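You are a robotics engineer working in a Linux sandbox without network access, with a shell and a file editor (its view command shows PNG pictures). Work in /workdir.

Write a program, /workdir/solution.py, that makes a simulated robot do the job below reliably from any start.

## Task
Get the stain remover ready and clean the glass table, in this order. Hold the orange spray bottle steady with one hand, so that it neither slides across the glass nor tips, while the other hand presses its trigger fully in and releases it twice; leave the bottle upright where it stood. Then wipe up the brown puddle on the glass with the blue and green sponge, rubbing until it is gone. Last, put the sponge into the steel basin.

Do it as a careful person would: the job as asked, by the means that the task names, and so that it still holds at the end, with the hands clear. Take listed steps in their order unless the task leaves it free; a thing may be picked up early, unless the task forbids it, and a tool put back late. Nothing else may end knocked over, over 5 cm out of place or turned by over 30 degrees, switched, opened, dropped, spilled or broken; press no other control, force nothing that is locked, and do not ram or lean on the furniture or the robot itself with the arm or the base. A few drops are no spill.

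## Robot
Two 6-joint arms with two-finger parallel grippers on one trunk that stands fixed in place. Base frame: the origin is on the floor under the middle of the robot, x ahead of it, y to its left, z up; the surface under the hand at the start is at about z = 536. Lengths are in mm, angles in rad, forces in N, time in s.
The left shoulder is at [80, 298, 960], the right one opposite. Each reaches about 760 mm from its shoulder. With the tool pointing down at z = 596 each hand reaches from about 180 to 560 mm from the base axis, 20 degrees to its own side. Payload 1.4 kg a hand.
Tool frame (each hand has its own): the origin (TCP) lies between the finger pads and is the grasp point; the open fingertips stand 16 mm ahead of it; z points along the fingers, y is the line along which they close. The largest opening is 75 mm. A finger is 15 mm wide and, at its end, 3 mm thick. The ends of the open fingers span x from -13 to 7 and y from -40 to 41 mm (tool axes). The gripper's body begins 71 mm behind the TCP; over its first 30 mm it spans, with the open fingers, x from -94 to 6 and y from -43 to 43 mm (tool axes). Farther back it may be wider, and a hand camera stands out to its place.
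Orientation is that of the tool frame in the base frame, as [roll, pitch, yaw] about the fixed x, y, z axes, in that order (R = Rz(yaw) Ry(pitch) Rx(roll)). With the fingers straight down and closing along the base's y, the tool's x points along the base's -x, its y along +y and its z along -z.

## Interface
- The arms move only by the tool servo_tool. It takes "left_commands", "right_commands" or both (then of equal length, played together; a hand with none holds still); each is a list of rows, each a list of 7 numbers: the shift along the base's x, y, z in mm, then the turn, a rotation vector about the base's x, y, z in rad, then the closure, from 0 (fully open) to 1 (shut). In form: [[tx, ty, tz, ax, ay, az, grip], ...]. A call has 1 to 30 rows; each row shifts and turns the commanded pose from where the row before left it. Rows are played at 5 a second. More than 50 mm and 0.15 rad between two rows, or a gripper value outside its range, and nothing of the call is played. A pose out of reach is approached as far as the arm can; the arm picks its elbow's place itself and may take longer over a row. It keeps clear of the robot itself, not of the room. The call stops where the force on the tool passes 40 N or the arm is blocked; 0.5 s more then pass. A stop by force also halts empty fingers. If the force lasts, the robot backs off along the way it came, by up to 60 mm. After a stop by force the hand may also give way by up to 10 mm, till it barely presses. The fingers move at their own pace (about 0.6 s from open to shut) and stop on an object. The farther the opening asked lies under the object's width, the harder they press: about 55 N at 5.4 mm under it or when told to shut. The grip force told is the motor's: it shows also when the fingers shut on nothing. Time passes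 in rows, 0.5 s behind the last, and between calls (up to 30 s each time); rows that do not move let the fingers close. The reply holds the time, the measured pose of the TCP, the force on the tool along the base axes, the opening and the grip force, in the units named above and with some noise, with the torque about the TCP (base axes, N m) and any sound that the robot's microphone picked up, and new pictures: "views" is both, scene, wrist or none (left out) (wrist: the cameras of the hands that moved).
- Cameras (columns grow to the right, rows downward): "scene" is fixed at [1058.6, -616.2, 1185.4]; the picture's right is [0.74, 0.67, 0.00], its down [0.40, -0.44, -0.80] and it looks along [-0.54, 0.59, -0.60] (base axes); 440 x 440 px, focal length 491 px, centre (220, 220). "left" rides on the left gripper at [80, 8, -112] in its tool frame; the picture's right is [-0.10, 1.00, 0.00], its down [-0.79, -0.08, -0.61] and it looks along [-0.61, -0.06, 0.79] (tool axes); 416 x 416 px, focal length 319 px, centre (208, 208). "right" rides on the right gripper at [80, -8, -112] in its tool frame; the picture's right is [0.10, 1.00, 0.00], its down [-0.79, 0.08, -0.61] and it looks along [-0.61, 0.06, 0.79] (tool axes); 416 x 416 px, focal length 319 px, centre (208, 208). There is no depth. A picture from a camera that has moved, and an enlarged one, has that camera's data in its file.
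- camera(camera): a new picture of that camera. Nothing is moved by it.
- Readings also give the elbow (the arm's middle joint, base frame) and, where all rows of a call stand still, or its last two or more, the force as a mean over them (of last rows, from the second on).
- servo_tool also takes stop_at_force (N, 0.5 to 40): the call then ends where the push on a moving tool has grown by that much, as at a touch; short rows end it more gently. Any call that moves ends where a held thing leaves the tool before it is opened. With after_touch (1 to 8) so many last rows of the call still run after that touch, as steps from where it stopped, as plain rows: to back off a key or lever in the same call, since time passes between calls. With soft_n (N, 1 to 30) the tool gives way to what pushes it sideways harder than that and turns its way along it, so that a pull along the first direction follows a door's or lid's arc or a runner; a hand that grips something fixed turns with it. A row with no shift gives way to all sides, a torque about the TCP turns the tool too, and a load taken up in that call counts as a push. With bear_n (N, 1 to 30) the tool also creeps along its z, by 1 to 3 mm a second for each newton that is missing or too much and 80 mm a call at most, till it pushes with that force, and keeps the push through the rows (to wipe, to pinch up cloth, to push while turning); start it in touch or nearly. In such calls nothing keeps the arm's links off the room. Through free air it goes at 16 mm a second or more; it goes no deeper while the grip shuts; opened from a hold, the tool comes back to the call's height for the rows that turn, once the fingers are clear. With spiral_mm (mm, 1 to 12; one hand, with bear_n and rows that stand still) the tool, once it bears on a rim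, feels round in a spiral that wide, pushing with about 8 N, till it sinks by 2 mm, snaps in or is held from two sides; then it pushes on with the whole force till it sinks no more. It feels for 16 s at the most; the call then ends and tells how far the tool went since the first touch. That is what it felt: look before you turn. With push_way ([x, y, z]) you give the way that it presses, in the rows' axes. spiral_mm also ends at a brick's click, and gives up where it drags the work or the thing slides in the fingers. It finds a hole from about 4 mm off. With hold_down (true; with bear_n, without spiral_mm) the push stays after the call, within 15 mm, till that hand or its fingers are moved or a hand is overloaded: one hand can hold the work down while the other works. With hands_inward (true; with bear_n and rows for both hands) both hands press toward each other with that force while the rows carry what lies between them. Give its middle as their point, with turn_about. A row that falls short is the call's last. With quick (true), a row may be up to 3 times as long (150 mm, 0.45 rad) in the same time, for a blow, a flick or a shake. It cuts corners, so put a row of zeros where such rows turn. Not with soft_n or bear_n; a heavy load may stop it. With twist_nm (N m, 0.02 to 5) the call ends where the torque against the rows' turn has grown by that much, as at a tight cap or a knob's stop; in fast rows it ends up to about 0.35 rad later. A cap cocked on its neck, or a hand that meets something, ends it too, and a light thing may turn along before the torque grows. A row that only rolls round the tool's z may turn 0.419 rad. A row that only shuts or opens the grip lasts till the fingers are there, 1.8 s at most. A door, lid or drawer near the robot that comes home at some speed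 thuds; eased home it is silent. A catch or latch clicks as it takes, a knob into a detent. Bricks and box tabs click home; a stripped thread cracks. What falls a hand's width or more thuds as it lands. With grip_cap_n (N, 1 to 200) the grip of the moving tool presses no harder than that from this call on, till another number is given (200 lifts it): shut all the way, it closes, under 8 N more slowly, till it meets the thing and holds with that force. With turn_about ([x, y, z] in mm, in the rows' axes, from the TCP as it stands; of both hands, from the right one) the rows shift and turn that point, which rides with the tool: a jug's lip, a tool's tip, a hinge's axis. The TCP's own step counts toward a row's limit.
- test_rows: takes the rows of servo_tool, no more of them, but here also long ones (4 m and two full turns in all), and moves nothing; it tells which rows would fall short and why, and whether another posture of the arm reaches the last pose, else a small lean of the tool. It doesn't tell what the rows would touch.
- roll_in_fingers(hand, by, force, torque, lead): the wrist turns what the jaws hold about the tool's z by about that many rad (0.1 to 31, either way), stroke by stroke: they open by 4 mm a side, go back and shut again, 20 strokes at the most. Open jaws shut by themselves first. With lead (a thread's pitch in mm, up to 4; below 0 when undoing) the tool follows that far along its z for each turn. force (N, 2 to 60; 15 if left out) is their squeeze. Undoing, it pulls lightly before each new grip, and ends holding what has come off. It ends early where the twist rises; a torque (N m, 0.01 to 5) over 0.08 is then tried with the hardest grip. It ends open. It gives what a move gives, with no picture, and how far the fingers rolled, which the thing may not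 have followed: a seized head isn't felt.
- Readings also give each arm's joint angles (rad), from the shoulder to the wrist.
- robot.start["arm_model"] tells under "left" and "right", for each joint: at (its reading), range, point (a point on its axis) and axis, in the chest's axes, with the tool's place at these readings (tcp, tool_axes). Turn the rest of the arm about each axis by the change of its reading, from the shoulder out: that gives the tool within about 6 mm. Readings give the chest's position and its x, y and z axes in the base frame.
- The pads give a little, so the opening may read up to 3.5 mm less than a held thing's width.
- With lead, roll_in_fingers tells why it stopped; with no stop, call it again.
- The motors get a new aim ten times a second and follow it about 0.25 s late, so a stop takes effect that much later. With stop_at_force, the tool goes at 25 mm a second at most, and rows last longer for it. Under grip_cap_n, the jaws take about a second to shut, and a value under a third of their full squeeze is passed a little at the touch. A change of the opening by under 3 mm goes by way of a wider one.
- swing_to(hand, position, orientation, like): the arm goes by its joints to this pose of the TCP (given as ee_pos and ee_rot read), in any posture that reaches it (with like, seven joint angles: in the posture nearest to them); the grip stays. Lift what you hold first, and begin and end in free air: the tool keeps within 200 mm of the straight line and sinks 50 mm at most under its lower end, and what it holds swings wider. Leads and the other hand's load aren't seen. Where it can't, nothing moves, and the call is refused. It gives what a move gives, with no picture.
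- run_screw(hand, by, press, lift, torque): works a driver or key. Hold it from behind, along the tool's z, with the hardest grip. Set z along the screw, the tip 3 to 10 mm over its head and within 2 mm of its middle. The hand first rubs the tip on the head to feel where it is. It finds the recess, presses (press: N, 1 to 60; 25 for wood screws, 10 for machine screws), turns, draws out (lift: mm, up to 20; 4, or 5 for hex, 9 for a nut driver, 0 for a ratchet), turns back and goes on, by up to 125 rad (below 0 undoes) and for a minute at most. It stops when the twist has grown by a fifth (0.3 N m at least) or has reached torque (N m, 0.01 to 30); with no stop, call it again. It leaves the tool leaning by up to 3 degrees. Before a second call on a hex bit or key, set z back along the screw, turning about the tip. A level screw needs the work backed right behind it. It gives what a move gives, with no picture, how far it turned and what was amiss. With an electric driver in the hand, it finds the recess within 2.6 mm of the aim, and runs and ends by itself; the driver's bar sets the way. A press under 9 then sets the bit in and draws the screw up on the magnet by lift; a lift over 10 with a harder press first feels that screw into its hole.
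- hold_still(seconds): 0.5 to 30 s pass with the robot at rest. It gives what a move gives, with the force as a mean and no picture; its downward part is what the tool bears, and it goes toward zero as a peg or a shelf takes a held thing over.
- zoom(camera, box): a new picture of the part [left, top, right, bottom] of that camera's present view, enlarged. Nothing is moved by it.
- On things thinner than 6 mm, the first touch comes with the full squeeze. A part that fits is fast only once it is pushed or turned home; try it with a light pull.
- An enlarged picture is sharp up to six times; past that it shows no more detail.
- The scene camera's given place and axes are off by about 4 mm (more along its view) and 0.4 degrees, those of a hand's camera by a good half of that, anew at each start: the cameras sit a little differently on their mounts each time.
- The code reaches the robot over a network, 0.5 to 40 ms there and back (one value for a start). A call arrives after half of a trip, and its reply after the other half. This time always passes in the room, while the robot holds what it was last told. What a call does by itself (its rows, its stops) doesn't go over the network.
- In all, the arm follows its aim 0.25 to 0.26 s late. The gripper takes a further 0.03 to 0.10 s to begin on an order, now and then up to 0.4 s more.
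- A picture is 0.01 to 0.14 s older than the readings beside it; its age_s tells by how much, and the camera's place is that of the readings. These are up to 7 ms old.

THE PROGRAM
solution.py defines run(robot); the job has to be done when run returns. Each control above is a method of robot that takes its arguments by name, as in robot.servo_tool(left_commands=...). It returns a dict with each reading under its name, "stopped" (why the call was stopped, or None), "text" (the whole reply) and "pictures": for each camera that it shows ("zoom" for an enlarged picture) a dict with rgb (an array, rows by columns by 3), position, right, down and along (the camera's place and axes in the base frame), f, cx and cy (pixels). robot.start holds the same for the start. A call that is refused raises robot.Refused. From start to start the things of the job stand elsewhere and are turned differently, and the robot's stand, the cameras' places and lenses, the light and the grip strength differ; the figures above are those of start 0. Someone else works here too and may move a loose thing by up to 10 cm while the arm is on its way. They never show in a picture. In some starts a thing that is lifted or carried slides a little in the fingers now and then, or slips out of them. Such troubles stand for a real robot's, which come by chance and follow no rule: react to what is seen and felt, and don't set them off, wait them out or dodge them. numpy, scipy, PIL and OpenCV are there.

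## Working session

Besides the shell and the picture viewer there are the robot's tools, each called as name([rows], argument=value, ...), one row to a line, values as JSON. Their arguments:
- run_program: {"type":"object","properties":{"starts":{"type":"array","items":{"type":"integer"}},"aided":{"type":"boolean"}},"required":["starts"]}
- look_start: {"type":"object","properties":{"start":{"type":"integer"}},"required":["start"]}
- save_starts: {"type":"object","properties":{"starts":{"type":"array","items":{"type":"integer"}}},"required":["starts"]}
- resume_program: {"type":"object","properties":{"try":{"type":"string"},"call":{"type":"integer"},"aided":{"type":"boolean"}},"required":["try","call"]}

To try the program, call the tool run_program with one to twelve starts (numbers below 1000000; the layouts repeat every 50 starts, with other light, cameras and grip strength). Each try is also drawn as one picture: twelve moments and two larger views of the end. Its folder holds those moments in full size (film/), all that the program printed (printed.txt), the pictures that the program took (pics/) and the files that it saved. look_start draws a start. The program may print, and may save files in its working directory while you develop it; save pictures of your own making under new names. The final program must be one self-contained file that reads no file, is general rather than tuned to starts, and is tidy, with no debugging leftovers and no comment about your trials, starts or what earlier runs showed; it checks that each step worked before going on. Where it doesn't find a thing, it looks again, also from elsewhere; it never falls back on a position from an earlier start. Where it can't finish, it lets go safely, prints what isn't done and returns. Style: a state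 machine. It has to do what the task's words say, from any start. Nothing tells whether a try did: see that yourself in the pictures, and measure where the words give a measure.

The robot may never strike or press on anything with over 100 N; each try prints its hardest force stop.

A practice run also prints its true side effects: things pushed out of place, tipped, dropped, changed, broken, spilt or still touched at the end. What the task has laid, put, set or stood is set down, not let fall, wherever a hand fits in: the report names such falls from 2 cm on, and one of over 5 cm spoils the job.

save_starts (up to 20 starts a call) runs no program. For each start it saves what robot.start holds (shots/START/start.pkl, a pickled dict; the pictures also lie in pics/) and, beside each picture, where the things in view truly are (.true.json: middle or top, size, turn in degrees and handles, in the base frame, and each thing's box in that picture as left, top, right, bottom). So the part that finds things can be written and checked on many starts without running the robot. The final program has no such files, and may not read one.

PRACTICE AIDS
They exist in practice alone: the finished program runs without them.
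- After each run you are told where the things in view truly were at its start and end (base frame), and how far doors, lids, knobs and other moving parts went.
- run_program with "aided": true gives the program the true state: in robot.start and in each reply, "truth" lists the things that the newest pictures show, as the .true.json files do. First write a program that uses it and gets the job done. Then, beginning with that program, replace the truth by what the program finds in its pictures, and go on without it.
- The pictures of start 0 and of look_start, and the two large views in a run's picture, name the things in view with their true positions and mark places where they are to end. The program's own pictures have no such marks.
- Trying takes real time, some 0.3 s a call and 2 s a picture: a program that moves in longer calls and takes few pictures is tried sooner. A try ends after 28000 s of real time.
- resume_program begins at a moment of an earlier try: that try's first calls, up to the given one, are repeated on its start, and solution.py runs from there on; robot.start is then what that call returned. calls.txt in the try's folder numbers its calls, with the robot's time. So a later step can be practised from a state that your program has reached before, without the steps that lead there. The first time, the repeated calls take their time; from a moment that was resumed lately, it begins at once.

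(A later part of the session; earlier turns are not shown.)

```bash
cd /workdir; cat src/30* src/40*
```

```text
# --------------------------------------------------------------------------- pictures

class Camera:
    """A pinhole camera; its place has the picture's right, its down and the line of sight as axes."""

    def __init__(self, picture):
        axes = np.array([picture["right"], picture["down"], picture["along"]], float).T
        self.place = pose(axes, picture["position"])
        self.focal = picture["f"]
        self.centre = np.array([picture["cx"], picture["cy"]], float)
        self.size = np.array(np.shape(picture["rgb"])[1::-1])

    @property
    def origin(self):
        return self.place[:3, 3]

    @property
    def axes(self):
        return self.place[:3, :3].T

    def depth(self, points):
        return (np.asarray(points, float) - self.origin) @ self.axes[2]

    def project(self, points):
        local = (np.asarray(points, float) - self.origin) @ self.axes.T
        return self.centre + self.focal * local[..., :2] / np.maximum(local[..., 2:], 1.0)

    def ray(self, pixel):
        return np.append((pixel - self.centre) / self.focal, 1.0) @ self.axes

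    def on_level(self, point, height):
        """Where the line of sight through this point meets the height."""
        ray = point - self.origin
        return self.origin + ray * (height - self.origin[2]) / ray[2]

    def would_show(self, points, balls):
        pixels = self.project(points)
        return ((pixels > 12) & (pixels < self.size - 12)).all(1) & unblocked(self.origin, points, balls)


class View(Camera):
    """One picture with its camera, fixed or on a hand; `seen` is zero where something known hides the room."""

    def __init__(self, picture, fixed=False):
        super().__init__(picture)
        self.fixed = fixed
        self.colour = cv2.GaussianBlur(np.asarray(picture["rgb"], np.float32), (0, 0), 0.8)
        self.seen = np.ones(self.colour.shape[:2], np.float32)
        red, green, blue = cv2.split(self.colour)
        self.tints = {
            "orange": ramp(excess(red, green), 0.10, 0.22),
            "blue-green": ramp(excess(np.maximum(green, blue), red), 0.09, 0.20),
            "dark": 4 * ramp(-np.log(red + green + blue + 30), -7.0, -3.4),
        }

    def shows(self, points):
        return (self.sample(self.seen, self.project(points)) > 0.99) & (self.depth(points) > 20)

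    def sample(self, image, pixels):
        """The image at these pixels (any array of pairs); zero outside it."""
        flat = (np.asarray(pixels).reshape(-1, 2) - 0.5).astype(np.float32)
        count, width = len(flat), 1024
        grid = np.resize(flat, (count // width + 1, width, 2))
        values = cv2.remap(image, grid, None, cv2.INTER_LINEAR).reshape(-1, *image.shape[2:])
        return values[:count].reshape(np.shape(pixels)[:-1] + image.shape[2:])

    def hull(self, points):
        pixels = self.project(points)
        index = cv2.convexHull(pixels.astype(np.float32), returnPoints=False)[:, 0]
        return index, pixels[index]

    def paint(self, canvas, points, value):
        """Fills the points' hull on a canvas of the picture's size, or one with an even border round that."""
        border = (len(canvas) - len(self.seen)) / 2
        corners = np.clip(self.hull(points)[1] + border - 0.5, -20000, 20000)
        cv2.fillConvexPoly(canvas, np.round(corners * 16).astype(np.int32), value, cv2.LINE_8, 4)

    def hide(self, place, solids, margin):
        """Marks what these convex solids cover, and a margin (rad) around it, as not seen."""
        hidden = np.zeros(self.seen.shape, np.uint8)
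        for corners in solids:
            if self.depth(apply(place, corners)).min() > 5:
                self.paint(hidden, apply(place, corners), 1)
        self.seen[grown(hidden, margin * self.focal) > 0] = 0

    def hide_balls(self, balls):
        for *centre, radius in balls:
            depth = self.depth(centre)
            if depth > radius + 5:
                pixel = np.round(self.project(centre)).astype(int)
                cv2.circle(self.seen, tuple(map(int, pixel)), int(self.focal * (radius + 4) / depth), 0, -1)


def grown(mask, radius):
    return cv2.dilate(mask, disc(radius))


def disc(radius):
    return cv2.getStructuringElement(cv2.MORPH_ELLIPSE, (2 * int(radius) + 1,) * 2)


def excess(first, second):
    return (first - second) / (first + second + 12)


def ramp(values, low, high):
    return np.clip((values - low) / (high - low), 0, 1).astype(np.float32)


def hand_solids(opening):
    """Convex pieces of the fingers and the palm, in the tool frame."""
    levels = [(16, -5, 0, 3), (-20, -35, 2, 8), (-40, -55, 3, 17), (-58, -94, 4, 27), (-72, -94, 4, 27)]
    solids = [np.array([(x, s * (opening / 2 + y), z) for z, far, inner, outer in pair
                        for x in (far, 7) for y in (inner, outer)], float)
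              for pair in itertools.pairwise(levels) for s in (-1, 1)]
    return solids + [np.array(list(itertools.product((-94, 7), (-66, 66), (-64, -92))), float)]


# --------------------------------------------------------------------------- shapes and their fit

def ring(z, a, b, power=2.0, count=32):
    steps = np.linspace(0, 2 * np.pi, count, endpoint=False)
    cos, sin = np.cos(steps), np.sin(steps)
    return np.column_stack([a * np.sign(cos) * np.abs(cos) ** (2 / power),
                            b * np.sign(sin) * np.abs(sin) ** (2 / power), np.full(count, float(z))])


def tube(radius, low, high):
    return np.vstack([ring(low, radius, radius, count=24), ring(high, radius, radius, count=24)])


def slab(profile, half_width):
    return np.array([(x, y, z) for x, z in profile for y in (-half_width, half_width)], float)


def rounded_slab(profile, half_width, radius):
    profile = np.array(profile, float)
    edges = np.roll(profile, -1, 0) - profile
    after = np.column_stack([-edges[:, 1], edges[:, 0]]) / np.linalg.norm(edges, axis=1)[:, None]
    after *= np.sign((profile.mean(0) - profile[0]) @ after[0])
    before = np.roll(after, 1, 0)
    inward = (after + before) / (1 + (after * before).sum(1))[:, None]
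    return np.vstack([slab(profile + a * radius * inward, half_width - b * radius)
                      for a, b in ((0, 1), (0.3, 0.3), (1, 0))])


@dataclass
class Shape:
    """A thing as convex parts (tinted or not, corners), standing on its origin.

    `girths` are (half width surely inside, half width surely outside, height) and `period` is the turn after
    which it looks the same. The first `lower` parts lie behind the untinted ones when it is seen from above.
    """

    parts: list
    tint: str
    middle: tuple
    balls: np.ndarray = None
    girths: tuple = ()
    period: float = 2 * np.pi
    lower: int = 0

    @property
    def solids(self):
        return [corners for _, corners in self.parts]

    @property
    def size(self):
        return np.ptp(np.vstack(self.solids), axis=0)


def bottle_shape():
    """The spray bottle, with its nozzle toward +x."""
    body = np.vstack([ring(0, 39, 24.4, 2.6), ring(3.5, 40.8, 25.9, 2.6), ring(74, 40.8, 25.9, 2.6),
                      ring(83.5, 39.5, 23, 2.7), ring(126.5, 17.5, 16.6, 2.3), ring(136.3, 13.5, 13.5)])
    orange = [body, tube(13.5, 135, 163), tube(16.4, 161.7, 179.5), tube(11.2, 179, 195),
              slab([(44, 206), (57.5, 206), (57.5, 220.6), (44, 220.6)], 7.4),
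              slab([(30, 202), (39.4, 202), (46.6, 174.5), (39.7, 174.5)], 6.1),
              slab([(38.5, 155), (43.6, 155), (46.6, 174.5), (39.7, 174.5)], 6.1)]
    crown = [(-19.7, 188.7), (-32, 213.1), (-23.7, 220.1)]
    head = [rounded_slab(crown + [(43.5, 223.7), (43.5, 202.4), (14.2, 192.8)], 12, 2.6),
            rounded_slab([(-19.7, 188.7), (-33.8, 178.4), (-40.1, 183.6)] + crown[1:], 12, 2.6)]
    balls = [(x, 0, z, 29) for x in (-15, 15) for z in (18, 45, 72)]
    balls += [(0, 0, 102, 29), (0, 0, 135, 17), (0, 0, 168, 18), (42, 0, 165, 11), (38, 0, 190, 12),
              (-30, 0, 192, 16), (-18, 0, 208, 18), (5, 0, 208, 19), (28, 0, 211, 18), (48, 0, 213, 13)]
    return Shape([(True, part) for part in orange] + [(False, part) for part in head],
                 "orange", (0, 0, 150), np.array(balls, float),
                 girths=((18, 55, 10), (18, 55, 50), (16, 52, 80), (12, 45, 100), (8, 36, 120), (6, 30, 145)), lower=3)


def block(length, width, height):
    """The sponge, lying on a face of this length and width."""
    corner = np.linspace(0, np.pi / 2, 5)
    solid = np.array([(a * (length / 2 - 7 + radius * np.cos(t)), b * (width / 2 - 7 + radius * np.sin(t)), z)
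                      for z, radius in ((0, 6), (2, 7), (height - 2, 7), (height, 6))
                      for a in (-1, 1) for b in (-1, 1) for t in corner])
    balls = list(itertools.product(*(np.linspace(15 - size / 2, size / 2 - 15, round(size / 30)) + shift
                                     for size, shift in ((length, 0), (width, 0), (height, height / 2))), [19]))
    return Shape([(True, solid)], "blue-green", (0, 0, height / 2), np.array(balls, float),
                 girths=tuple((width / 3, 66, z) for z in (0, height / 2, height)), period=np.pi)


def fingers_shape(opening):
    """The ends of both fingers, in the tool frame."""
    levels = [(14.9, -3.1, 6, 0, 2.1), (13, -6.9, 7, 0, 2.3), (-8, -25.1, 7, 0.6, 5.8), (-28, -42, 7, 2, 12.1)]
    return Shape([(True, np.array([(x, s * (opening / 2 + y), z) for z, far, near, inner, outer in pair
                                   for x in (far, near) for y in (inner, outer)], float))
                  for pair in itertools.pairwise(levels) for s in (-1, 1)], "dark", (0, 0, 0))


BOTTLE = bottle_shape()
SPONGES = [block(94, 63.5, 32), block(94, 34, 62)]
BASIN_RADIUS, BASIN_HEIGHT, BASIN_FLOOR = 120.0, 77.0, 3.0
BASIN = Shape([(False, np.vstack([ring(0, 88, 88), ring(BASIN_HEIGHT, 125, 125)]))], "dark", (0, 0, BASIN_HEIGHT),
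              np.array([(*point, 9) for z, radius in ((BASIN_HEIGHT - 6, 116), (48, 106), (22, 94))
                        for point in ring(z, radius, radius, count=36)]))


@dataclass
class Thing:
    shape: Shape
    place: np.ndarray

    @property
    def middle(self):
        return apply(self.place, self.shape.middle)

    @property
    def balls(self):
        return placed(self.place, self.shape.balls)


def silhouette(view, place, parts):
    mask = np.zeros(view.seen.shape, np.uint8)
    for _, corners in parts:
        view.paint(mask, apply(place, corners), 1)
    return mask.astype(np.float32)


def tinted_area(shape, view, place, border=0):
    """Where the shape's tint shows, with nearer parts painted over farther ones."""
    mask = np.zeros(np.add(view.seen.shape, 2 * border), np.uint8)
    for tint, corners in sorted(shape.parts, key=lambda part: -view.depth(apply(place, part[1].mean(0)))):
        view.paint(mask, apply(place, corners), int(tint))
    return mask.astype(np.float32)


def cover(shape, view, place):
    """How well the tinted parts and the tint close to them cover each other, from 0 to 1."""
    mask = tinted_area(shape, view, place)
    grow = 2 * int(15 * view.focal / max(view.depth(place[:3, 3]), 50)) + 1
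    near = cv2.dilate(mask, np.ones((grow, grow), np.uint8)) * view.seen
    tint = view.tints[shape.tint]
    whole = np.maximum(tint, mask) * near + 0.3 * mask * (1 - view.seen)
    return float((tint * mask * near).sum() / whole.sum().clip(1))


def outline(shape, view, place, spacing=4.0):
    """Points of the shape (own frame) on its visible outline, their normals in the picture, and their kind.

    The kind is 1 where the tint lies inside, -1 where it lies outside and 0 for an edge without it.
    """
    points, normals, tinted = [], [], []
    for tint, corners in shape.parts:
        index, pixels = view.hull(apply(place, corners))
        edges = np.roll(pixels, -1, 0) - pixels
        lengths = np.linalg.norm(edges, axis=1) + 1e-9
        marks = np.concatenate([[0], np.cumsum(lengths)])
        along = np.arange(spacing / 2, marks[-1], max(spacing, marks[-1] / 400))
        k = np.searchsorted(marks, along, "right") - 1
        share = ((along - marks[k]) / lengths[k])[:, None]
        points.append(corners[index[k]] * (1 - share) + corners[np.roll(index, -1)[k]] * share)
        normals.append(np.column_stack([edges[k, 1], -edges[k, 0]]) / lengths[k, None])
        tinted.append(np.full(len(k), tint))
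    points, normals, tinted = np.vstack(points), np.vstack(normals), np.concatenate(tinted)
    probes = view.project(apply(place, points))[:, None] + np.array([-4, 2.5, 5])[:, None] * normals[:, None]

    def beside(parts):
        return view.sample(silhouette(view, place, parts), probes[:, 1:])

    keep, kinds = beside(shape.parts).max(1) < 0.3, tinted.astype(int)
    lower, upper = shape.parts[:shape.lower], shape.parts[shape.lower:]
    if lower and apply(np.linalg.inv(place), view.origin)[2] > points[:, 2].max():
        over = ~tinted & (beside(lower).min(1) > 0.7) & (beside(upper).max(1) < 0.3)
        keep, kinds[over] = keep | over, -1
    keep &= view.sample(view.seen, probes).min(1) > 0.99
    return points[keep], normals[keep], kinds[keep]


def find_edges(view, tint, pixels, normals, kinds, reach):
    """How far along each normal the picture's edge lies, and how sure that is."""
    steps = np.arange(-reach - 2, reach + 2.1, 0.5)
    line = pixels[:, None] + steps[None, :, None] * normals[:, None]
    tone, colour = view.sample(view.tints[tint], line), view.sample(view.colour, line)
    seen = view.sample(view.seen, line) > 0.99
    contrast = np.linalg.norm(colour[:, 2:-6] - colour[:, 6:-2], axis=2) / 60
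    drop = np.clip(kinds[:, None] * (tone[:, :-8] - tone[:, 8:]), 0, 1) * np.sqrt(contrast)
    strength = np.where(kinds[:, None] != 0, drop, contrast) * (seen[:, :-8] & seen[:, 8:])
    strength *= np.exp(-0.5 * (steps[4:-4] / reach) ** 2)
    best = strength.max(1)
    return steps[4:-4][strength.argmax(1)], np.clip(2 * best, 0, 1) * (best > 0.08)


def fit_shape(shape, view, guess, spread, reaches=(20, 14, 10, 7, 5, 4, 3, 3)):
    """Moves the guess till the shape's outline lies on the picture's edges.

    `spread` tells how far the guess may be off: three shifts (mm) and three turns (rad).
    Gives the place and a score up to 1 for how well outline and tint were found there.
    """
    pivot = apply(guess, shape.middle)
    state = np.zeros(6)

    def moved(change):
        rotation = turn(change[3:])
        return pose(rotation, pivot + change[:3] - rotation @ pivot) @ guess

    found = 0.0
    for reach in reaches:
        place = moved(state * spread)
        points, normals, kinds = outline(shape, view, place)
        tinted = kinds != 0
        if tinted.sum() < 15:
            return guess, 0.0
        pixels = view.project(apply(place, points))
        offsets, weights = find_edges(view, shape.tint, pixels, normals, kinds, reach)
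        found = float(np.mean(((np.abs(offsets) < 2) & (weights > 0))[tinted]))
        weights = weights * np.where(tinted, 1.0, 0.7 * (reach <= 10))
        targets, scale = pixels + offsets[:, None] * normals, max(1.0, reach / 4)

        def misfit(trial):
            error = ((view.project(apply(moved(trial * spread), points)) - targets) * normals).sum(1) / scale
            return np.concatenate([0.5 * weights * error / (1 + error ** 2) ** 0.4, trial])

        state = least_squares(misfit, state, max_nfev=8).x
    place = moved(state * spread)
    return place, (found + cover(shape, view, place)) / 2 if shape.girths else found


def slide_onto(shape, view, guess, reach):
    """The guess swung about the camera, by up to `reach` pixels, onto the shape's tint."""
    border = 2 * int(reach / 2)
    mask = tinted_area(shape, view, guess, border)
    pattern = mask - 0.6 * cv2.dilate(mask, np.ones((25, 25), np.uint8)) * (1 - mask)
    image = (view.tints[shape.tint] - 0.25) * view.seen
    halved = (cv2.resize(a, None, fx=0.5, fy=0.5, interpolation=cv2.INTER_AREA) for a in (pattern, image))
    offset = border - 2 * np.array(cv2.minMaxLoc(cv2.matchTemplate(*halved, cv2.TM_CCORR))[3])
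    pixel = np.clip(view.project(apply(guess, shape.middle)), 0, view.size)
    return swung(guess, view.origin, view.ray(pixel), view.ray(pixel + offset))


# --------------------------------------------------------------------------- finding things

AREA = np.array([[150.0, -560.0], [900.0, 600.0]])


def level_grid(height, step):
    """Points over the work area, as rows along y and columns along x."""
    xs, ys = np.meshgrid(*(np.arange(low, high, step) for low, high in AREA.T))
    return np.dstack([xs, ys, np.full(xs.shape, height)])


def peaks(scores, points, count, apart):
    """The best points that lie at least so far apart, with their scores."""
    scores, points = scores.ravel().copy(), points.reshape(-1, 3)
    for _ in range(count):
        best = scores.argmax()
        yield points[best], float(scores[best])
        scores[np.linalg.norm(points - points[best], axis=1) < apart] = -np.inf


def likely_spots(shape, view):
    """Places on the table where a patch of the shape's tint and size stands out."""
    grid = level_grid(TABLE_Z, 8.0)
    sideways = np.cross(grid - view.origin, UP)
    sideways /= np.linalg.norm(sideways, axis=2, keepdims=True) + 1e-9

    def tint(marks):
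        points = np.stack([grid + side * sideways + height * UP for side, height in marks])
        return view.sample(view.tints[shape.tint] * view.seen, view.project(points)).mean(0)

    inside = [(side * near, height) for near, _, height in shape.girths for side in (-1, 0, 1)]
    outside = [(side * far, height) for _, far, height in shape.girths for side in (-1, 1)]
    return [spot for spot, score in peaks(tint(inside) - tint(outside), grid, 3, 70) if score > 0.25]


def fit_on_table(shape, view, spot):
    """The shape as it best stands near the spot, and how well it fits there."""
    def stood(place, yaw):
        return standing(*view.on_level(apply(place, shape.middle), TABLE_Z + shape.middle[2])[:2], yaw)

    reach = 35 * view.focal / view.depth(spot)
    guesses = sorted((stood(slide_onto(shape, view, standing(*spot[:2], yaw), reach), yaw)
                      for yaw in np.arange(0, shape.period, np.pi / 8)), key=lambda guess: -cover(shape, view, guess))
    spread = np.array([12, 12, 4, 0.005, 0.005, 0.3] if view.fixed else [12, 12, 11, 0.07, 0.07, 0.3])
    fits = [fit_shape(shape, view, guess, spread, (14, 10, 7, 5, 4, 3)) for guess in guesses[:len(guesses) // 3 + 1]]
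    place, score = max(fits, key=last)
    return Thing(shape, stood(place, heading(place)) if view.fixed else levelled(place, view.origin)), score


def find_rim(view):
    """The basin, and how well the part of its rim that is in view shows."""
    step = 2.0
    grid = level_grid(TABLE_Z + BASIN_HEIGHT, step)
    image = np.log(view.sample(view.colour.mean(2), view.project(grid)) + 12)
    seen = cv2.erode(view.shows(grid).astype(np.float32), disc(2))
    slope = (cv2.Sobel(image, cv2.CV_32F, 1, 0) + 1j * cv2.Sobel(image, cv2.CV_32F, 0, 1)) / 8
    edges = seen * slope ** 2 / (np.abs(slope) ** 2 + 0.012 ** 2)
    span = np.arange(-BASIN_RADIUS - 12, BASIN_RADIUS + 12.1, step)
    offsets = span[None, :] + 1j * span[:, None]
    band = np.exp(-0.5 * ((np.abs(offsets) - BASIN_RADIUS) / 2.5) ** 2)
    radial = band * np.exp(2j * np.angle(offsets))

    def along_rim(values, weights):
        return cv2.filter2D(values.astype(np.float32), -1, (weights / band.sum()).astype(np.float32),
                            borderType=cv2.BORDER_CONSTANT)

    scores = along_rim(edges.real, radial.real) + along_rim(edges.imag, radial.imag)
    middle, score = next(peaks(scores / np.maximum(along_rim(seen, band), 0.5), grid, 1, 0))
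    return Thing(BASIN, standing(*middle[:2], 0)), score


def shows_sponge_in(basin, view):
    """Whether a good part of the sponge shows within the basin's rim."""
    inside = np.zeros(view.seen.shape, np.uint8)
    view.paint(inside, apply(basin.place, ring(BASIN_HEIGHT, BASIN_RADIUS - 10, BASIN_RADIUS - 10)), 1)
    pixel = view.depth(basin.place[:3, 3]) / view.focal
    return ((view.tints["blue-green"] > 0.8) * view.seen * inside).sum() * pixel ** 2 > 1200


class Stains:
    """A map of the table's level, put together from several views: what has been seen, and how brown it is."""

    CELL, FAINT, STRONG = 2.0, 0.2, 0.36
    GRID = level_grid(TABLE_Z, CELL)

    def __init__(self):
        self.seen = np.zeros(self.GRID.shape[:2], bool)
        self.tone = np.zeros(self.seen.shape)

    def add(self, view):
        rays = self.GRID - view.origin
        seen = self.widened(view.shows(self.GRID) & (-rays[..., 2] > 0.4 * np.linalg.norm(rays, axis=2)), -2)
        red, _, blue = cv2.split(view.sample(view.colour, view.project(self.GRID)))
        tone = cv2.GaussianBlur(np.log((red + 8) / (blue + 8)), (0, 0), 0.7)
        glass = seen & (np.abs(tone) < 0.25)
        if glass.any():
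            fresh = seen & ~self.widened(self.seen, -6)
            self.tone[fresh] = np.maximum(self.tone, tone - np.median(tone[glass]))[fresh]
            self.seen |= seen

    def widened(self, cells, by):
        change = cv2.dilate if by > 0 else cv2.erode
        return change(cells.astype(np.uint8), disc(abs(by) / self.CELL)) > 0

    def patches(self, cells, least_area):
        count, labels, stats, _ = cv2.connectedComponentsWithStats(cells.astype(np.uint8))
        return [labels == k for k in range(1, count) if stats[k, cv2.CC_STAT_AREA] * self.CELL ** 2 >= least_area]

    def puddle(self):
        """The thickest compact brown patch with clean glass around it (or None), and whether it is a whole puddle."""
        def thickness(patch):
            return cv2.distanceTransform(patch.astype(np.uint8), cv2.DIST_L2, 3).max() * self.CELL

        def stands_alone(patch):
            around = self.tone[self.widened(patch, 24) & ~self.widened(patch, 8) & self.seen]
            return np.ptp(self.GRID[patch], axis=0).max() < 180 and (around > 0.15).sum() < 0.15 * around.size

        def is_whole(patch):
            return thickness(patch) > 25 and self.seen[self.widened(patch, 4) & ~patch].mean() > 0.85

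        filled = self.widened(self.widened(self.tone > self.STRONG, 4), -4)
        patch = max(filter(stands_alone, self.patches(filled, 200)), key=thickness, default=None)
        return patch, patch is not None and is_whole(patch)

    def remains(self, region):
        """The points of the clearly brown patches that lie mostly in the region."""
        patches = [patch for patch in self.patches((self.tone > self.FAINT) & self.widened(region, 70), 8)
                   if region[patch].mean() > 0.6 and self.tone[patch].max() > self.STRONG]
        return self.GRID[np.any([np.zeros_like(region), *patches], axis=0)]
```

```bash
cd /workdir; cat src/50* src/60*
```

```text
# --------------------------------------------------------------------------- moving

class Setback(Exception):
    """A step did not work out; it may be tried again."""


@dataclass
class Load:
    """What a hand holds, and the tool's pose in that thing's frame."""

    shape: Shape
    grasp: np.ndarray

    @property
    def balls(self):
        return placed(np.linalg.inv(self.grasp), self.shape.balls)


class Hand:
    """Drives one arm and its camera.

    The joints stick, so each is aimed past its goal by its slack. The tool lies off its reading by `twist` and
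    `shift`, which the camera measures; all poses given to a hand or told by it have that error taken out.
    """

    FINEST_STEP = np.array([1.2, 1.2, 2.0, 2.5, 3.0, 6.0]) / 1000

    def __init__(self, rig, name):
        self.rig, self.name = rig, name
        self.arm = Arm(rig.robot.start, name)
        self.command, self.closure = self.reported, 0.0
        self.twist, self.shift = np.eye(3), np.zeros(3)
        self.load, self.tried = None, []
        self.camera = Camera(rig.robot.start["pictures"][name])
        self.mount = np.linalg.inv(self.reported) @ self.camera.place
        self.mount_errors = [(np.zeros(3), 0.01)]

    @property
    def reported(self):
        reading = self.rig.reading
        return pose(Rotation.from_euler("xyz", reading[self.name + "_ee_rot"]).as_matrix(),
                    reading[self.name + "_ee_pos"])

    @property
    def tool(self):
        return pose(self.twist @ self.reported[:3, :3], self.reported[:3, 3] + self.shift)

    @property
    def q(self):
        return self.arm.solve(self.reported)[0]

    @property
    def opening(self):
        return self.rig.reading[self.name + "_opening"]

    @property
    def squeeze(self):
        return self.rig.reading[self.name + "_grip_force"]

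    @property
    def cargo(self):
        return None if self.load is None else self.load.balls

    def holds(self):
        return self.squeeze > 3 and self.opening > held_width(self.load.shape) - 6

    def balls(self):
        return self.arm.balls(self.arm.solve(self.tool)[0], self.opening, self.cargo)

    def as_read(self, tool):
        return pose(self.twist.T @ tool[:3, :3], tool[:3, 3] - self.shift)

    def room(self, tool):
        return self.arm.solve(self.as_read(tool))[1]

    def rows(self, aims, closures):
        """The robot's arguments for going on from the commanded pose through these poses."""
        return {self.name + "_commands": [np.round([*(aim - begin)[:3, 3], *turn_between(begin, aim), closure], 6).tolist()
                                          for begin, aim, closure in zip([self.command, *aims], aims, closures)]}

    def play(self, aims, closures, retries=4, **options):
        """Commands these tool poses, as the robot reads them, one a row.

        The robot also stops for a held thing that has only eased off a pad for a moment; the move then goes on.
        Where it stops or falls short, it takes up its commanded pose anew from where the arm is.
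        """
        steps = []
        for begin, aim, closure in zip([self.command, *aims], aims, closures):
            count = int(max(distance(begin, aim) / 48, angle(begin, aim) / 0.145)) + 1
            steps += [(between(begin, aim, k / count), closure) for k in range(1, count + 1)]
        for first in range(0, len(steps), 30):
            part = steps[first:first + 30]
            reply = self.rig.call("servo_tool", **self.rows(*zip(*part)), **options)
            stop, (aim, self.closure) = reply["stopped"], part[-1]
            self.command = self.reported if stop or "out of reach" in reply["text"] else aim
            eased = re.search(r"row (\d+).*left the tool", stop or "")
            if eased and retries and (self.load is None or self.holds()):
                self.play(*zip(*steps[first + int(eased[1]) - 1:]), retries - 1, **options)
                return
            if stop or distance(self.command, aim) > 20:
                raise Setback(f"the {self.name} arm {stop or 'fell short'}")

    def follow(self, path, closures=None, touching=False, lead=1.0, **options):
        """Takes the arm through these joint angles, one set a row, each aimed `lead` times its slack ahead.

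        In free air, where the joints come to rest tells what the robot truly holds as its commanded pose.
        """
        goal, way, aims = self.q, np.zeros(6), []
        for q in path:
            moves = np.abs(q - goal) > self.FINEST_STEP
            goal, way, slack = np.where(moves, q, goal), np.where(moves, np.sign(q - goal), way), self.arm.slack(q)
            aims.append(np.clip(goal + lead * way * slack, self.arm.low, self.arm.high))
        self.play([self.arm.tool(aim) for aim in aims], closures or [self.closure] * len(aims), **options)
        if not touching:
            held = self.q + np.where(way != 0, way * slack, np.clip(aims[-1] - self.q, -slack, slack))
            self.command = between(self.command, self.arm.tool(held), 0.3)

    def joints_for(self, tool):
        q = self.arm.nearest(self.as_read(tool))
        if q is None:
            raise Setback(f"the {self.name} arm does not reach there")
        return q

    def glide(self, goal, step=10.0, tolerance=None, touching=False):
        """Moves in a straight line and, with a tolerance (mm), corrects till it is there."""
        begin = self.tool
        count = int(max(distance(begin, goal) / step, angle(begin, goal) / 0.1)) + 1
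        path = [self.joints_for(between(begin, goal, k / count)) for k in range(1, count + 1)]
        self.follow(path, touching=touching)
        aim = self.arm.tool(path[-1])
        for attempt in range(6 if tolerance else 0):
            if max(distance(self.reported, aim), 60 * angle(self.reported, aim)) < tolerance + 0.35 * attempt:
                break
            self.follow(path[-1:], lead=0.9)

    def withdraw(self, offset):
        """Moves straight by the offset, or by as much of it as the arm reaches."""
        for share in (1.0, 0.7, 0.4):
            if self.arm.nearest(shifted(self.reported, share * offset)) is not None:
                self.glide(shifted(self.tool, share * offset))
                return

    def can_follow(self, path):
        """Whether the robot, which keeps clear of itself, takes the arm along these joint angles."""
        aims = [self.arm.tool(q) for q in path[::-(len(path) // 30 + 1)][::-1]]
        return "short" not in self.rig.call("test_rows", **self.rows(aims, [self.closure] * len(aims)))["text"]

    def can_enter(self, tool):
        """Whether the arm can come onto this tool pose along its fingers."""
        path = [self.arm.nearest(self.as_read(backed(tool, back))) for back in (40, 20, 0)]
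        return all(q is not None for q in path) and self.can_follow(path)

    def route(self, goal, obstacles):
        """Joint angles in small steps that lead to the goal past the obstacles, or None."""
        try:
            end = self.joints_for(goal)
        except Setback:
            return None
        paths = plan_routes(self.arm, self.q, end, obstacles - [*self.shift, 0], self.opening, self.cargo)
        return next(filter(self.can_follow, itertools.islice(paths, 6)), None)

    def travel_to_first(self, goals, obstacles):
        """Moves to the first of these goals that has a route clear of the obstacles and the other arm, and gives it."""
        obstacles = np.vstack([obstacles, self.rig.other(self).balls()])
        for goal in goals[:15]:
            path = self.route(goal, obstacles)
            if path:
                self.follow(path[1:-3:2] + path[-3:])
                return goal
        raise Setback(f"the {self.name} arm has no free route")

    def travel(self, goal, obstacles):
        self.travel_to_first([goal], obstacles)

    def rest(self):
        """Aims each joint where it is, so that its friction holds it either way."""
        self.play([self.reported], [self.closure])

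    def set_jaws(self, opening, force=None):
        options, rows = ({}, 3) if force is None else ({"grip_cap_n": force}, 7)
        self.play([self.command] * rows, [closure_for(opening)] * rows, **options)

    def check_mount(self, picture):
        """Notes how far the open fingers show from where the camera's stated place puts them."""
        view, tool = View(picture), self.reported
        view.seen[int(view.project(apply(tool, (7, 0, -22)))[1]):] = 0
        spread = np.array([3, 3, 3, 0.001, 0.001, 0.001])
        place, found = fit_shape(fingers_shape(self.opening), view, tool, spread, (10, 6, 4, 3))
        self.mount_errors.append((apply(np.linalg.inv(tool), place[:3, 3]), found ** 4))

    def eye_at(self, tool):
        errors, weights = zip(*self.mount_errors)
        return tool @ shifted(self.mount, -np.average(errors, 0, weights))

    def look(self):
        picture = self.rig.picture("camera", camera=self.name)
        if self.opening > OPEN - 3 and len(self.mount_errors) < 6:
            self.check_mount(picture)
        view = View(picture)
        view.place = self.eye_at(self.tool)
        view.hide(self.tool, hand_solids(self.opening), 0.02)
        view.hide_balls(self.rig.other(self).balls())
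        if self.load:
            view.hide(self.tool @ np.linalg.inv(self.load.grasp), self.load.shape.solids, 0.04)
        return view

    def facing(self, tool, point, share):
        """The tool pose turned by this share of what brings the point into the free middle of the hand's picture."""
        eye = self.eye_at(tool)
        return swung(tool, eye[:3, 3], eye[:3, :3] @ (0, -0.18, 1), point - eye[:3, 3], share)

    def recognise(self, shape, guess, view=None, roughly=True):
        """The place at which the hand sees a thing, of which it has a rough or a close guess."""
        view = view or self.look()
        if roughly:
            place, score = max((fit_shape(shape, view, start, np.array([12, 12, 12, 0.06, 0.06, 0.08]))
                                for start in (guess, slide_onto(shape, view, guess, 70))), key=last)
        else:
            place, score = fit_shape(shape, view, guess, np.array([3, 3, 3, 0.02, 0.02, 0.02]), (12, 8, 5, 4, 3, 3))
        if score < (0.6 if roughly else 0.45):
            raise Setback(f"the {self.name} hand does not see the {shape.tint} thing where it was")
        return place

    def settle(self, shape, seen, grasp, leeway):
        """Corrects the hand till it is within the leeway (mm along its axes) of its grasp on the thing it sees."""
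        for share in (0.5, 0.65, 0.8, 1.0, 1.3):
            miss = apply(np.linalg.inv(seen @ grasp), self.tool[:3, 3])
            if (np.abs(miss) < share * np.array(leeway)).all():
                return seen
            self.glide(seen @ grasp, 8, tolerance=1.0)
            seen = self.recognise(shape, seen, roughly=False)
        raise Setback(f"the {self.name} hand stays {np.linalg.norm(miss):.0f} mm off its grasp")

    def correct(self, seen, place):
        """Takes the hand to lie so that a thing which shows at `seen` is at `place`."""
        tool = place @ np.linalg.inv(seen) @ self.tool
        self.twist, self.shift = tool[:3, :3] @ self.reported[:3, :3].T, tool[:3, 3] - self.reported[:3, 3]

    def forget_error(self):
        self.twist, self.shift = np.eye(3), np.zeros(3)

    def level_on(self, seen):
        """Corrects the hand's lean and height by a thing that stands on the table, and gives the thing's place."""
        place = levelled(seen, self.tool[:3, 3])
        self.correct(seen, place)
        return place


def closure_for(opening):
    return float(np.clip(1 - opening / OPEN, 0, 1))


class Rig:
    """The robot with its newest readings."""

    def __init__(self, robot):
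        self.robot = robot
        self.reading = dict(robot.start)
        self.camera = Camera(robot.start["pictures"]["scene"])
        self.left, self.right = Hand(self, "left"), Hand(self, "right")
        self.hands = (self.left, self.right)

    def other(self, hand):
        return self.right if hand is self.left else self.left

    def call(self, control, **arguments):
        try:
            reply = getattr(self.robot, control)(**arguments)
        except self.robot.Refused as refusal:
            raise Setback(f"{control} was refused: {refusal}") from refusal
        self.reading.update(reply)
        return reply

    def picture(self, control, **arguments):
        return next(iter(self.call(control, **arguments)["pictures"].values()))

    def look(self, around=None, radius=0.0):
        """The scene camera's view, or its part within the radius of a point, without what the arms hide."""
        if around is None:
            picture = self.picture("camera", camera="scene")
        else:
            half = np.clip(radius * self.camera.focal / self.camera.depth(around), 30, self.camera.size.min() / 2)
            middle = np.clip(self.camera.project(around), half, self.camera.size - half)
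            picture = self.picture("zoom", camera="scene", box=[*(middle - half).tolist(), *(middle + half).tolist()])
        view = View(picture, fixed=True)
        for hand in self.hands:
            view.hide_balls(hand.balls() + [0, 0, 0, 6])
        return view


# --------------------------------------------------------------------------- grasps on the bottle

HEAD_WIDTH = 24.0
TRIGGER_PIVOT, TRIGGER_TURN = np.array([34.5, 0, 203]), np.radians(20)
TRIGGER_FACE = np.array([(12.1 - drop / 6.5, y, -28.5 - drop) for drop in (0, 6.5, 13, 19.5) for y in (-6, 0, 6)])
HOLD_STANDOFF, PINCH_STANDOFF = 50.0, 45.0
HOLD_LEEWAY, PINCH_LEEWAY = (4.0, 2.0, 4.0), (2.6, 2.6, 2.6)
LEAST_MARGIN, AMPLE_MARGIN = 2.0, 7.5


@dataclass
class Grasp:
    """A tool pose in a thing's own frame, and how good it is (higher is better)."""

    tool: np.ndarray
    merit: float


@dataclass
class Pinch(Grasp):
    """A grasp round trigger and neck: its way toward the trigger, and its widths before and after the press."""

    across: np.ndarray
    released: float
    pressed: float


def head_holds():
    """Holds across the spray head, from above, from behind or from the front."""
    for degrees, flip, ahead in itertools.product(range(-90, 91, 10), (1, -1), (-22, -14, -6, 5, 17, 28, 37)):
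        if flip * degrees <= 10:
            pitch = np.radians(degrees)
            z = np.sin(pitch) * X - np.cos(pitch) * UP
            x = flip * (np.cos(pitch) * X + np.sin(pitch) * UP)
            spot = np.array([ahead, 0, 209 + ahead / 8]) - 5 * z
            yield Grasp(pose(tool_axes(z, x), spot), -abs(flip * degrees + 15) / 50 - abs(ahead + degrees / 10) / 15)


def pad_margin(points):
    """How far these points (tool frame) lie inside the outline of a finger's face."""
    x, z = points[..., 0], points[..., 2]
    return np.minimum(np.minimum(16 - z, 7 - x), (x + 5 + 0.83 * (16 - z)) / 1.3)


@functools.cache
def finger_face():
    """Points (tool frame) on the face and along the outer edges of the finger on the +y side, when it is shut."""
    def inner(z):
        return np.interp(z, (-40, -20, 16), (3, 2, 0))

    def outer(z):
        return np.interp(z, (-40, -20, 16), (17, 8, 3))

    face = [(x, inner(z), z) for z in range(16, -57, -6) for x in (*range(7, z - 21, -8), z - 21)]
    return np.array(face + [(x, outer(z), z) for z in range(16, -39, -6) for x in (7, z - 21)])


@functools.cache
def bottle_walls():
    """The planes that bound shoulder, nozzle, head and tail, which a pinch must not touch."""
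    body, nozzle, head, tail = (BOTTLE.solids[k] for k in (0, 4, -2, -1))
    return [np.unique(ConvexHull(solid).equations.round(2), axis=0)
            for solid in (body[body[:, 2] > 100], nozzle, head, tail)]


def pinch_axes(camera, slope, swing, roll):
    """The axes of a hand that comes from the bottle's left, and the way from its rear finger to its front one."""
    turned = Rotation.from_euler("yxz", [-roll, slope, -swing], degrees=True).as_matrix()
    return turned @ tool_axes(-Y, camera * UP), turned @ X


@functools.cache
def seat_pinch(camera, slope, swing, roll):
    """Where fingers that lie so cover trigger and neck and have the most room to the rest; None if there is little."""
    axes, across = pinch_axes(camera, slope, swing, roll)
    spots = np.array([height * UP - depth * axes[:, 2] for height in range(141, 169, 2) for depth in range(-10, 13, 2)])
    back = -across * (1, 1, 0) / np.hypot(*across[:2])
    neck = np.array([back * (16.4 if z > 161 else 13.5) + z * UP for z in range(142, 180, 4)])

    def touch(points, way, middle=slice(None)):
        margins = pad_margin((points - spots[:, None]) @ axes)
        covered = margins >= np.minimum(-3, margins.max(1, keepdims=True))
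        return margins[:, middle].max(1), np.where(covered, (points - spots[:, None]) @ way, -np.inf).max(1)

    def room(middle, opening):
        points = middle + np.vstack([finger_face() * (1, s, 1) + s * opening / 2 * Y for s in (-1, 1)]) @ axes.T
        return min((points @ wall[:, :3].T + wall[:, 3]).max(1).min() for wall in bottle_walls())

    ridge = TRIGGER_FACE[:, 1] == 0
    on_neck, rears = touch(neck, -across)
    on_trigger, fronts = touch(TRIGGER_PIVOT + TRIGGER_FACE, across, ridge)
    on_pressed, presseds = touch(TRIGGER_PIVOT + TRIGGER_FACE @ turn(TRIGGER_TURN * Y).T, across, ridge)
    covers = np.minimum(np.min([on_neck - 1, on_trigger, 0.8 * on_pressed], 0), AMPLE_MARGIN)
    best, pinch = LEAST_MARGIN, None
    for margin, spot, rear, front, pressed in zip(covers, spots, rears, fronts, presseds):
        for reach, opening in ((pressed, pressed + rear), (front, front + rear), (front, OPEN)):
            if margin > best:
                margin = min(margin, room(spot + (reach - rear) / 2 * across, opening))
        if margin > best:
            merit = -45 / margin - abs(roll) / 12 - (swing / 15) ** 2 - abs(slope) / 30
            best, pinch = margin, Pinch(pose(axes, spot + (front - rear) / 2 * across), merit,
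                                        across, front + rear, pressed + rear)
    return pinch


def trigger_pinches(hand, bottle):
    """Pinches from either side that the hand may reach, with one finger before the trigger and one behind the neck."""
    swings, rolls = range(-21, 36, 7), range(-20, 21, 10)
    camera_above = itertools.product([1], range(-16, 57, 8), swings, rolls)
    camera_below = itertools.product([-1], range(-16, 21, 4), swings, rolls)
    for lie, mirror in itertools.product([*camera_above, *camera_below], (np.eye(3), np.diag([1, -1, 1]))):
        axes = mirror @ pinch_axes(*lie)[0] @ mirror
        pinch = hand.room(bottle @ pose(axes, (14, 0, 157))) > -0.05 and seat_pinch(*lie)
        if pinch:
            yield replace(pinch, tool=pose(axes, mirror @ pinch.tool[:3, 3]), across=mirror @ pinch.across)


@dataclass
class Option:
    """A grasp that a hand can take: its score, and the balls over the arm as it truly lies and as it reads."""

    grasp: Grasp
    score: float
    balls: np.ndarray
    read: np.ndarray


def reachable(hand, grasps, place, standoff, opening, obstacles, least_room=0.04, least_gap=12):
    """The options among these grasps on a thing at this place, best first."""
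    options = []
    for grasp in grasps:
        tool = place @ grasp.tool
        room = hand.room(tool)
        if room > least_room and (outer_room := hand.room(backed(tool, standoff))) > -0.15:
            q = hand.arm.solve(tool)[0]
            balls = hand.arm.balls(q, opening)
            swept = np.vstack([balls[4:], balls[4:] - [*standoff * tool[:3, 2], 0]])
            gap = min(clearances(swept, obstacles).min(), gaps(balls[:4], obstacles).min())
            if gap > least_gap:
                crossing = max(0.0, q[0] - 0.8)
                repeats = sum(distance(tool, old) < 30 and angle(tool, old) < 0.25 for old in hand.tried)
                ease = 14 * min(room, 0.3) + 6 * min(outer_room, 0.05) - 30 / min(gap, 35)
                options.append(Option(grasp, grasp.merit + ease - 8 * crossing - 4 * repeats, balls,
                                      placed(hand.as_read(tool) @ np.linalg.inv(tool), balls)))
    return sorted(options, key=lambda option: -option.score)


def viewpoints(hand, thing, tool):
    """Tool poses before this one from which the hand's camera sees the whole thing, and best at a slant."""
    centre = raised(thing.place, thing.shape.size[2] / 2)[:3, 3]
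    for back, share, *aside in itertools.product((170, 130, 100, 75, 50), (1, 0.7, 0.35, 0), (-1, 0, 1), (-1, 0, 1), (0, 1)):
        spot = hand.facing(shifted(backed(tool, back), 45 * np.array(aside)), centre, share)
        sight = centre - hand.eye_at(spot)[:3, 3]
        steep = np.hypot(*sight[:2]) < 0.35 * abs(sight[2])
        yield Grasp(spot, 4 * share - abs(back - 130) / 25 - 2.5 * np.linalg.norm(aside) - 4 * steep)


def pinches_beside(presser, bottle, obstacles):
    return reachable(presser, trigger_pinches(presser, bottle), bottle, PINCH_STANDOFF, OPEN, obstacles, 0.015, 5)


def teamed(hold, pinches):
    """The pinches that keep clear of the holding arm, each with the pair's score.

    The robot keeps its arms apart by their readings, so they need room as they read, too.
    """
    spaced = ((pinch, gaps(hold.balls, pinch.balls).min(), gaps(hold.read, pinch.read).min()) for pinch in pinches)
    return [(pinch.grasp, hold.score + pinch.score - 45 / min(gap, 22) - max(0, 4 - read_gap) / 3)
            for pinch, gap, read_gap in spaced if gap > 4]


def plan_pumping(holder, presser, bottle, obstacles):
    """The ways in which these hands can share the work: (hold, pinch, score)."""
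    holds = reachable(holder, head_holds(), bottle, HOLD_STANDOFF, HEAD_WIDTH, obstacles, 0.015)
    pinches = pinches_beside(presser, bottle, obstacles) if holds else []
    return [(hold, pinch, score) for hold in holds for pinch, score in teamed(hold, pinches)]
```

```bash
cd /workdir; cat src/62* src/65*
```

```text
# --------------------------------------------------------------------------- plans for the sponge

SPONGE_STANDOFF, LIFT, OVER_RIM = 45.0, 45.0, BASIN_HEIGHT + 35.0
SPONGE_LEEWAY = (7.0, 4.0, 3.5)


@dataclass
class Squeeze(Grasp):
    """A grasp on the sponge, and its load once that has settled between the pads; one kind gives one load."""

    load: Load
    kind: tuple


def sponge_grasps(shape, leans=(0, -8, 8, -15, 15)):
    """Grasps from above across the sponge's width. For more reach they tilt, lean or lie off its middle."""
    tips = np.array(list(itertools.product((-5, 7), (-40, 40), [16])))
    for flip, tilt, back, lean in itertools.product((1, -1), range(-40, 21, 10), (-15, 0, 20), leans):
        upright = turn(np.radians(flip * tilt) * Y) @ tool_axes(-UP, -flip * X)
        axes = turn(np.radians(lean) * X) @ upright
        x, y, _ = axes @ (4, 0, -5) - flip * back * X
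        z = shape.size[2] - 27 - (tips @ axes.T)[:, 2].min()
        yield Squeeze(pose(axes, (x, y, z)), -abs(tilt) / 12 - abs(lean) / 2 - abs(back) / 12,
                      Load(shape, pose(upright, (x, 0, z))), (tilt, back))


def held_width(shape):
    """The opening at which the fingers hold the soft sponge without crushing it."""
    return 0.585 * shape.size[1]


def zigzag(low, high):
    """Strokes to and fro along y, lane by lane, that take the sponge over this rectangle."""
    inset = min(15.0, (high[0] - low[0]) / 2)
    lanes = np.linspace(low[0] + inset, high[0] - inset, int((high[0] - low[0] - 2 * inset) / 30) + 2)
    stroke = np.linspace(low[1] - 15, high[1] + 15, int((high[1] - low[1] + 30) / 12) + 2)
    return np.array([(x, y, 0) for x in lanes for y in (*stroke, *stroke[::-1])])


def kept_clear(shifts, balls, obstacles, margin):
    """The shifts of these balls, each drawn toward the freest one till it keeps the margin; None if none does."""
    contacts = (obstacles[None] - balls[:, None] * (1, 1, 1, -1)).reshape(-1, 4)
    contacts = contacts[np.linalg.norm(contacts[:, :3], axis=1) - contacts[:, 3] < 180]

    def room(points):
        return (cdist(points, contacts[:, :3]) - contacts[:, 3]).min(1, initial=np.inf)

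    anchor = shifts[room(shifts).argmax()]
    steps = anchor + np.linspace(0, 1, 51)[:, None, None] * (shifts - anchor)
    free = np.logical_and.accumulate([room(step) > margin for step in steps]).sum(0)
    return steps[free - 1, np.arange(len(shifts))] if free.all() else None


def plan_wipe(hand, load, points, obstacles, margin):
    """Tool poses that rub the sponge over these points, which of the points they cover, and a score; or None."""
    plans = []
    for yaw in np.radians(range(0, 360, 15)):
        frame = standing(*points.mean(0)[:2], yaw)
        tool = frame @ load.grasp
        q, room = hand.arm.solve(tool)
        if room < 0.1:
            continue
        local = apply(np.linalg.inv(frame), points)
        balls = hand.arm.balls(q, held_width(load.shape), load.balls - [0, 0, 0, 10])
        shifts = kept_clear(zigzag(local.min(0), local.max(0)) @ frame[:3, :3].T, balls, obstacles, margin)
        if shifts is None:
            continue
        tools = [shifted(tool, shift) for shift in shifts]
        if all(hand.arm.solve(raised(tool, height))[1] > 0.03 for tool in tools[::3] for height in (-15, LIFT)):
            offsets = np.abs(local[:, None] - shifts @ frame[:3, :3])[..., :2]
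            covered = (offsets < load.shape.size[:2] / 2 - 10).all(2).any(1)
            plans.append((tools, covered, 100 * covered.mean() - abs(q[5])))
    return max(plans, key=last, default=None)


def plan_stowing(hand, load, basin, obstacles):
    """The tool pose that lays the load into the basin, and a score; or None.

    For more reach the load may touch down on one end, or else be let go just over the floor.
    """
    inward = hand.arm.inward(basin.place)
    facing = np.arctan2(inward[1], inward[0]) - heading(load.grasp)
    ways = []
    for yaw, tip in itertools.product((0, -0.2, 0.2), np.radians(range(-35, 21, 5))):
        axes = turn(tip * np.cross(inward, UP)) @ turn((facing + yaw) * UP)
        lowest = (np.vstack(load.shape.solids) @ axes.T)[:, 2].min()
        for offset, height in itertools.product(range(-12, 61, 12), (0, 10, 20)):
            place = pose(axes, offset * inward + (BASIN_FLOOR - lowest + height) * UP)
            if gaps(placed(place, load.shape.balls), BASIN.balls).min() > 0:
                ways.append(Grasp(place @ load.grasp, -abs(offset) / 25 - 5 * abs(tip) - height / 2))
    options = [(basin.place @ way.grasp.tool, way.score + 0.2 * min(gaps(way.balls, basin.balls).min(), 30))
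               for way in reachable(hand, ways, basin.place, 0, OPEN, obstacles)]
    return max((option for option in options if hand.arm.solve(raised(option[0], OVER_RIM))[1] > 0.03),
               key=last, default=None)


def plan_pick(hands, sponge, obstacles, plan_use):
    """The hand and grasp that best serve a use, which `plan_use(hand, load)` plans and scores; or None."""
    options = []
    for hand in hands:
        kinds = {}
        for option in reachable(hand, sponge_grasps(sponge.shape), sponge.place, SPONGE_STANDOFF, OPEN, obstacles):
            kinds.setdefault(option.grasp.kind, option)
        for option in kinds.values():
            use = plan_use(hand, option.grasp.load)
            if use:
                options.append((hand, option.grasp, option.score + last(use)))
    return max(options, key=last, default=None)


def plan_handover(giver, taker, takings, ground, keep_off, obstacles):
    """Places of the sponge, best first, at which the giver can set it down and the taker has one of its takings.

    They lie within the hull of the `ground` points and, if that can be done, away from the `keep_off` points.
    """
    walls = ConvexHull(ground[:, :2]).equations
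    spots = level_grid(TABLE_Z, 25.0).reshape(-1, 3)
    spots = spots[(spots[:, :2] @ walls[:, :2].T + walls[:, 2]).max(1) < 0]
    spots = spots[np.max([np.linalg.norm((spots - hand.arm.root)[:, :2], axis=1) for hand in (giver, taker)], 0) < 600]
    options = []
    for spot, yaw in itertools.product(spots, np.radians(range(0, 360, 20))):
        place = standing(*spot[:2], yaw)
        giving = reachable(giver, [Grasp(giver.load.grasp, 0)], place, LIFT, OPEN, obstacles)
        if giving and gaps(placed(place, giver.load.shape.balls), obstacles).min() > 30:
            taking = reachable(taker, takings, place, SPONGE_STANDOFF, OPEN, obstacles)
            if taking:
                apart = np.linalg.norm(keep_off - spot, axis=1).min()
                options.append((place, giving[0].score + taking[0].score + min(apart, 70) / 8))
    return [place for place, _ in sorted(options, key=last, reverse=True)]


# --------------------------------------------------------------------------- keeping track of the things

class Scout:
    """Finds the things with the scene camera or, where that fails, with a hand's, and keeps their places."""

    UNKNOWN = np.array([[450.0, 0.0, TABLE_Z + 235 - 5000, 5000.0]])
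    LOOKOUTS = 5

    def __init__(self, rig):
        self.rig = rig
        self.bottle = self.basin = self.sponge = None

    def things(self, but=None):
        return [thing for thing in (self.bottle, self.basin, self.sponge) if thing and thing is not but]

    def obstacles(self, but=None):
        """Balls over the things; till bottle and basin are found, one that covers all that may stand there."""
        return np.vstack([thing.balls for thing in self.things(but)]) if self.bottle and self.basin else self.UNKNOWN

    def park(self, hand):
        hand.forget_error()
        spot = pointing_down((330, 330 * hand.arm.side, 900))
        if distance(hand.tool, spot) > 30:
            hand.travel(spot, self.obstacles())

    def without(self, things, view):
        for thing in filter(None, things):
            view.hide(thing.place, thing.shape.solids, 6 / max(view.depth(thing.middle), 100))
        return view

    def lookouts(self, points):
        """Hands and tool poses above the things, with scores for how many of the points their cameras show."""
        points = points[::len(points) // 80 + 1]
        screens = [thing.balls for thing in self.things()]
        for hand, x, y, yaw, tilt in itertools.product(self.rig.hands, range(240, 561, 80), range(-400, 401, 80),
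                                                       (-0.7, 0, 0.7), (-0.3, 0, 0.3)):
            azimuth = np.arctan2(y - hand.arm.root[1], x - hand.arm.root[0])
            tool = pointing_down((x, y, TABLE_Z + 300), azimuth + yaw) @ pose(turn(tilt * Y))
            q, room = hand.arm.solve(tool)
            if room > 0.1 and not any(distance(tool, old) < 100 for old in hand.tried[-2:]):
                balls = np.vstack([hand.arm.balls(q), self.rig.other(hand).balls()])
                hand.camera.place = hand.eye_at(tool)
                score = hand.camera.would_show(points, np.vstack([balls, *screens])).mean()
                if self.bottle:
                    score *= 1 + hand.camera.would_show(self.bottle.balls[:, :3], balls).mean() ** 4
                yield hand, tool, score - 0.03 * (abs(yaw) + abs(tilt))

    def look_over(self, points):
        """A hand's view of these points. Where the bottle shows in it, that tells how the camera truly lies."""
        lookouts = sorted(self.lookouts(points), key=last, reverse=True)
        hand = lookouts[0][0]
        hand.tried.append(hand.travel_to_first([tool for owner, tool, _ in lookouts if owner is hand], self.obstacles()))
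        view = hand.look()
        if self.bottle:
            with contextlib.suppress(Setback):
                hand.correct(hand.recognise(BOTTLE, self.bottle.place, view), self.bottle.place)
                view.place = hand.eye_at(hand.tool)
        self.park(hand)
        return view

    def search(self, name, sight, screens):
        """What `sight` finds in the scene view, or else in hand views of the parts that were not seen yet."""
        area = level_grid(TABLE_Z + 20, 40.0).reshape(-1, 3)
        area = area[(area[:, 0] > 300) & (np.linalg.norm(area[:, :2], axis=1) < 780) & (np.abs(area[:, 1]) < 480)]
        unseen = area
        for attempt in range(1 + self.LOOKOUTS):
            view = self.without(screens, self.look_over(unseen) if attempt else self.rig.look())
            thing = sight(view)
            if thing:
                return thing
            unseen = unseen[~view.shows(unseen)]
            unseen = unseen if len(unseen) > 2 else area
        raise Setback(f"the {name} is not to be seen")

    def sight(self, shapes, view, screens):
        """The thing of one of these shapes that the view shows, or None."""
        for spot in likely_spots(shapes[0], view):
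            close = view
            if view.fixed:
                close = self.without(screens, self.rig.look(spot + shapes[0].middle, 70 + shapes[0].size.max() / 2))
            thing, score = max((fit_on_table(shape, close, spot) for shape in shapes), key=last)
            if score > 0.68:
                return thing
        return None

    def sight_bottle(self, view):
        return self.sight([BOTTLE], view, [])

    def sight_sponge(self, view):
        return self.sight(SPONGES, view, [self.bottle])

    def sight_basin(self, view):
        basin, score = find_rim(view)
        if view.fixed:
            basin, score = find_rim(self.without([self.bottle], self.rig.look(basin.middle, 190)))
        return basin if score > 0.42 else None

    def find_bottle(self):
        self.bottle = self.search("bottle", self.sight_bottle, [])

    def find_basin(self):
        self.basin = self.search("basin", self.sight_basin, [self.bottle])

    def find_sponge(self):
        self.sponge = self.search("sponge", self.sight_sponge, [self.bottle])

    def glance(self):
        """Follows bottle and basin, as far as the scene camera sees them, in case someone has moved them."""
        view = self.rig.look()
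        self.bottle = self.sight_bottle(view) or self.bottle
        self.basin = self.sight_basin(self.without([self.bottle], view)) or self.basin

    def find_puddle(self):
        """The table's cells around the puddle, and its points."""
        stains = Stains()
        stains.add(self.without(self.things(), self.rig.look()))
        patch, whole = stains.puddle()
        if patch is not None:
            closer = Stains()
            closer.add(self.without(self.things(), self.rig.look(Stains.GRID[patch].mean(0), 170)))
            stains = closer if closer.puddle()[1] else stains
        for _ in range(self.LOOKOUTS):
            patch, whole = stains.puddle()
            if whole:
                break
            near = np.linalg.norm(Stains.GRID - self.bottle.place[:3, 3], axis=2) < 330
            wanted = ~stains.seen & (near if patch is None else stains.widened(patch, 90))
            stains.add(self.without(self.things(), self.look_over(Stains.GRID[wanted if wanted.any() else near])))
        patch, whole = stains.puddle()
        if patch is None:
            raise Setback("the puddle is not to be seen")
        region = stains.widened(patch, 14)
        return region, stains.remains(region)

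    def find_remains(self, region):
        """The points of the region that are still brown."""
        stains = Stains()
        stains.add(self.without(self.things(), self.rig.look(Stains.GRID[region].mean(0), 170)))
        covered = np.any([cdist(Stains.GRID[region], thing.balls[:, :3]).min(1) < 45 for thing in self.things()], 0)
        for _ in range(2):
            unseen = ~stains.seen[region] & ~covered
            if unseen.mean() > 0.01:
                stains.add(self.without(self.things(), self.look_over(Stains.GRID[region][unseen])))
        return stains.remains(region)

    def sponge_is_in_basin(self):
        return (shows_sponge_in(self.basin, self.rig.look(self.basin.middle, 190)) or
                shows_sponge_in(self.basin, self.look_over(apply(self.basin.place, ring(30, 50, 50)))))
```

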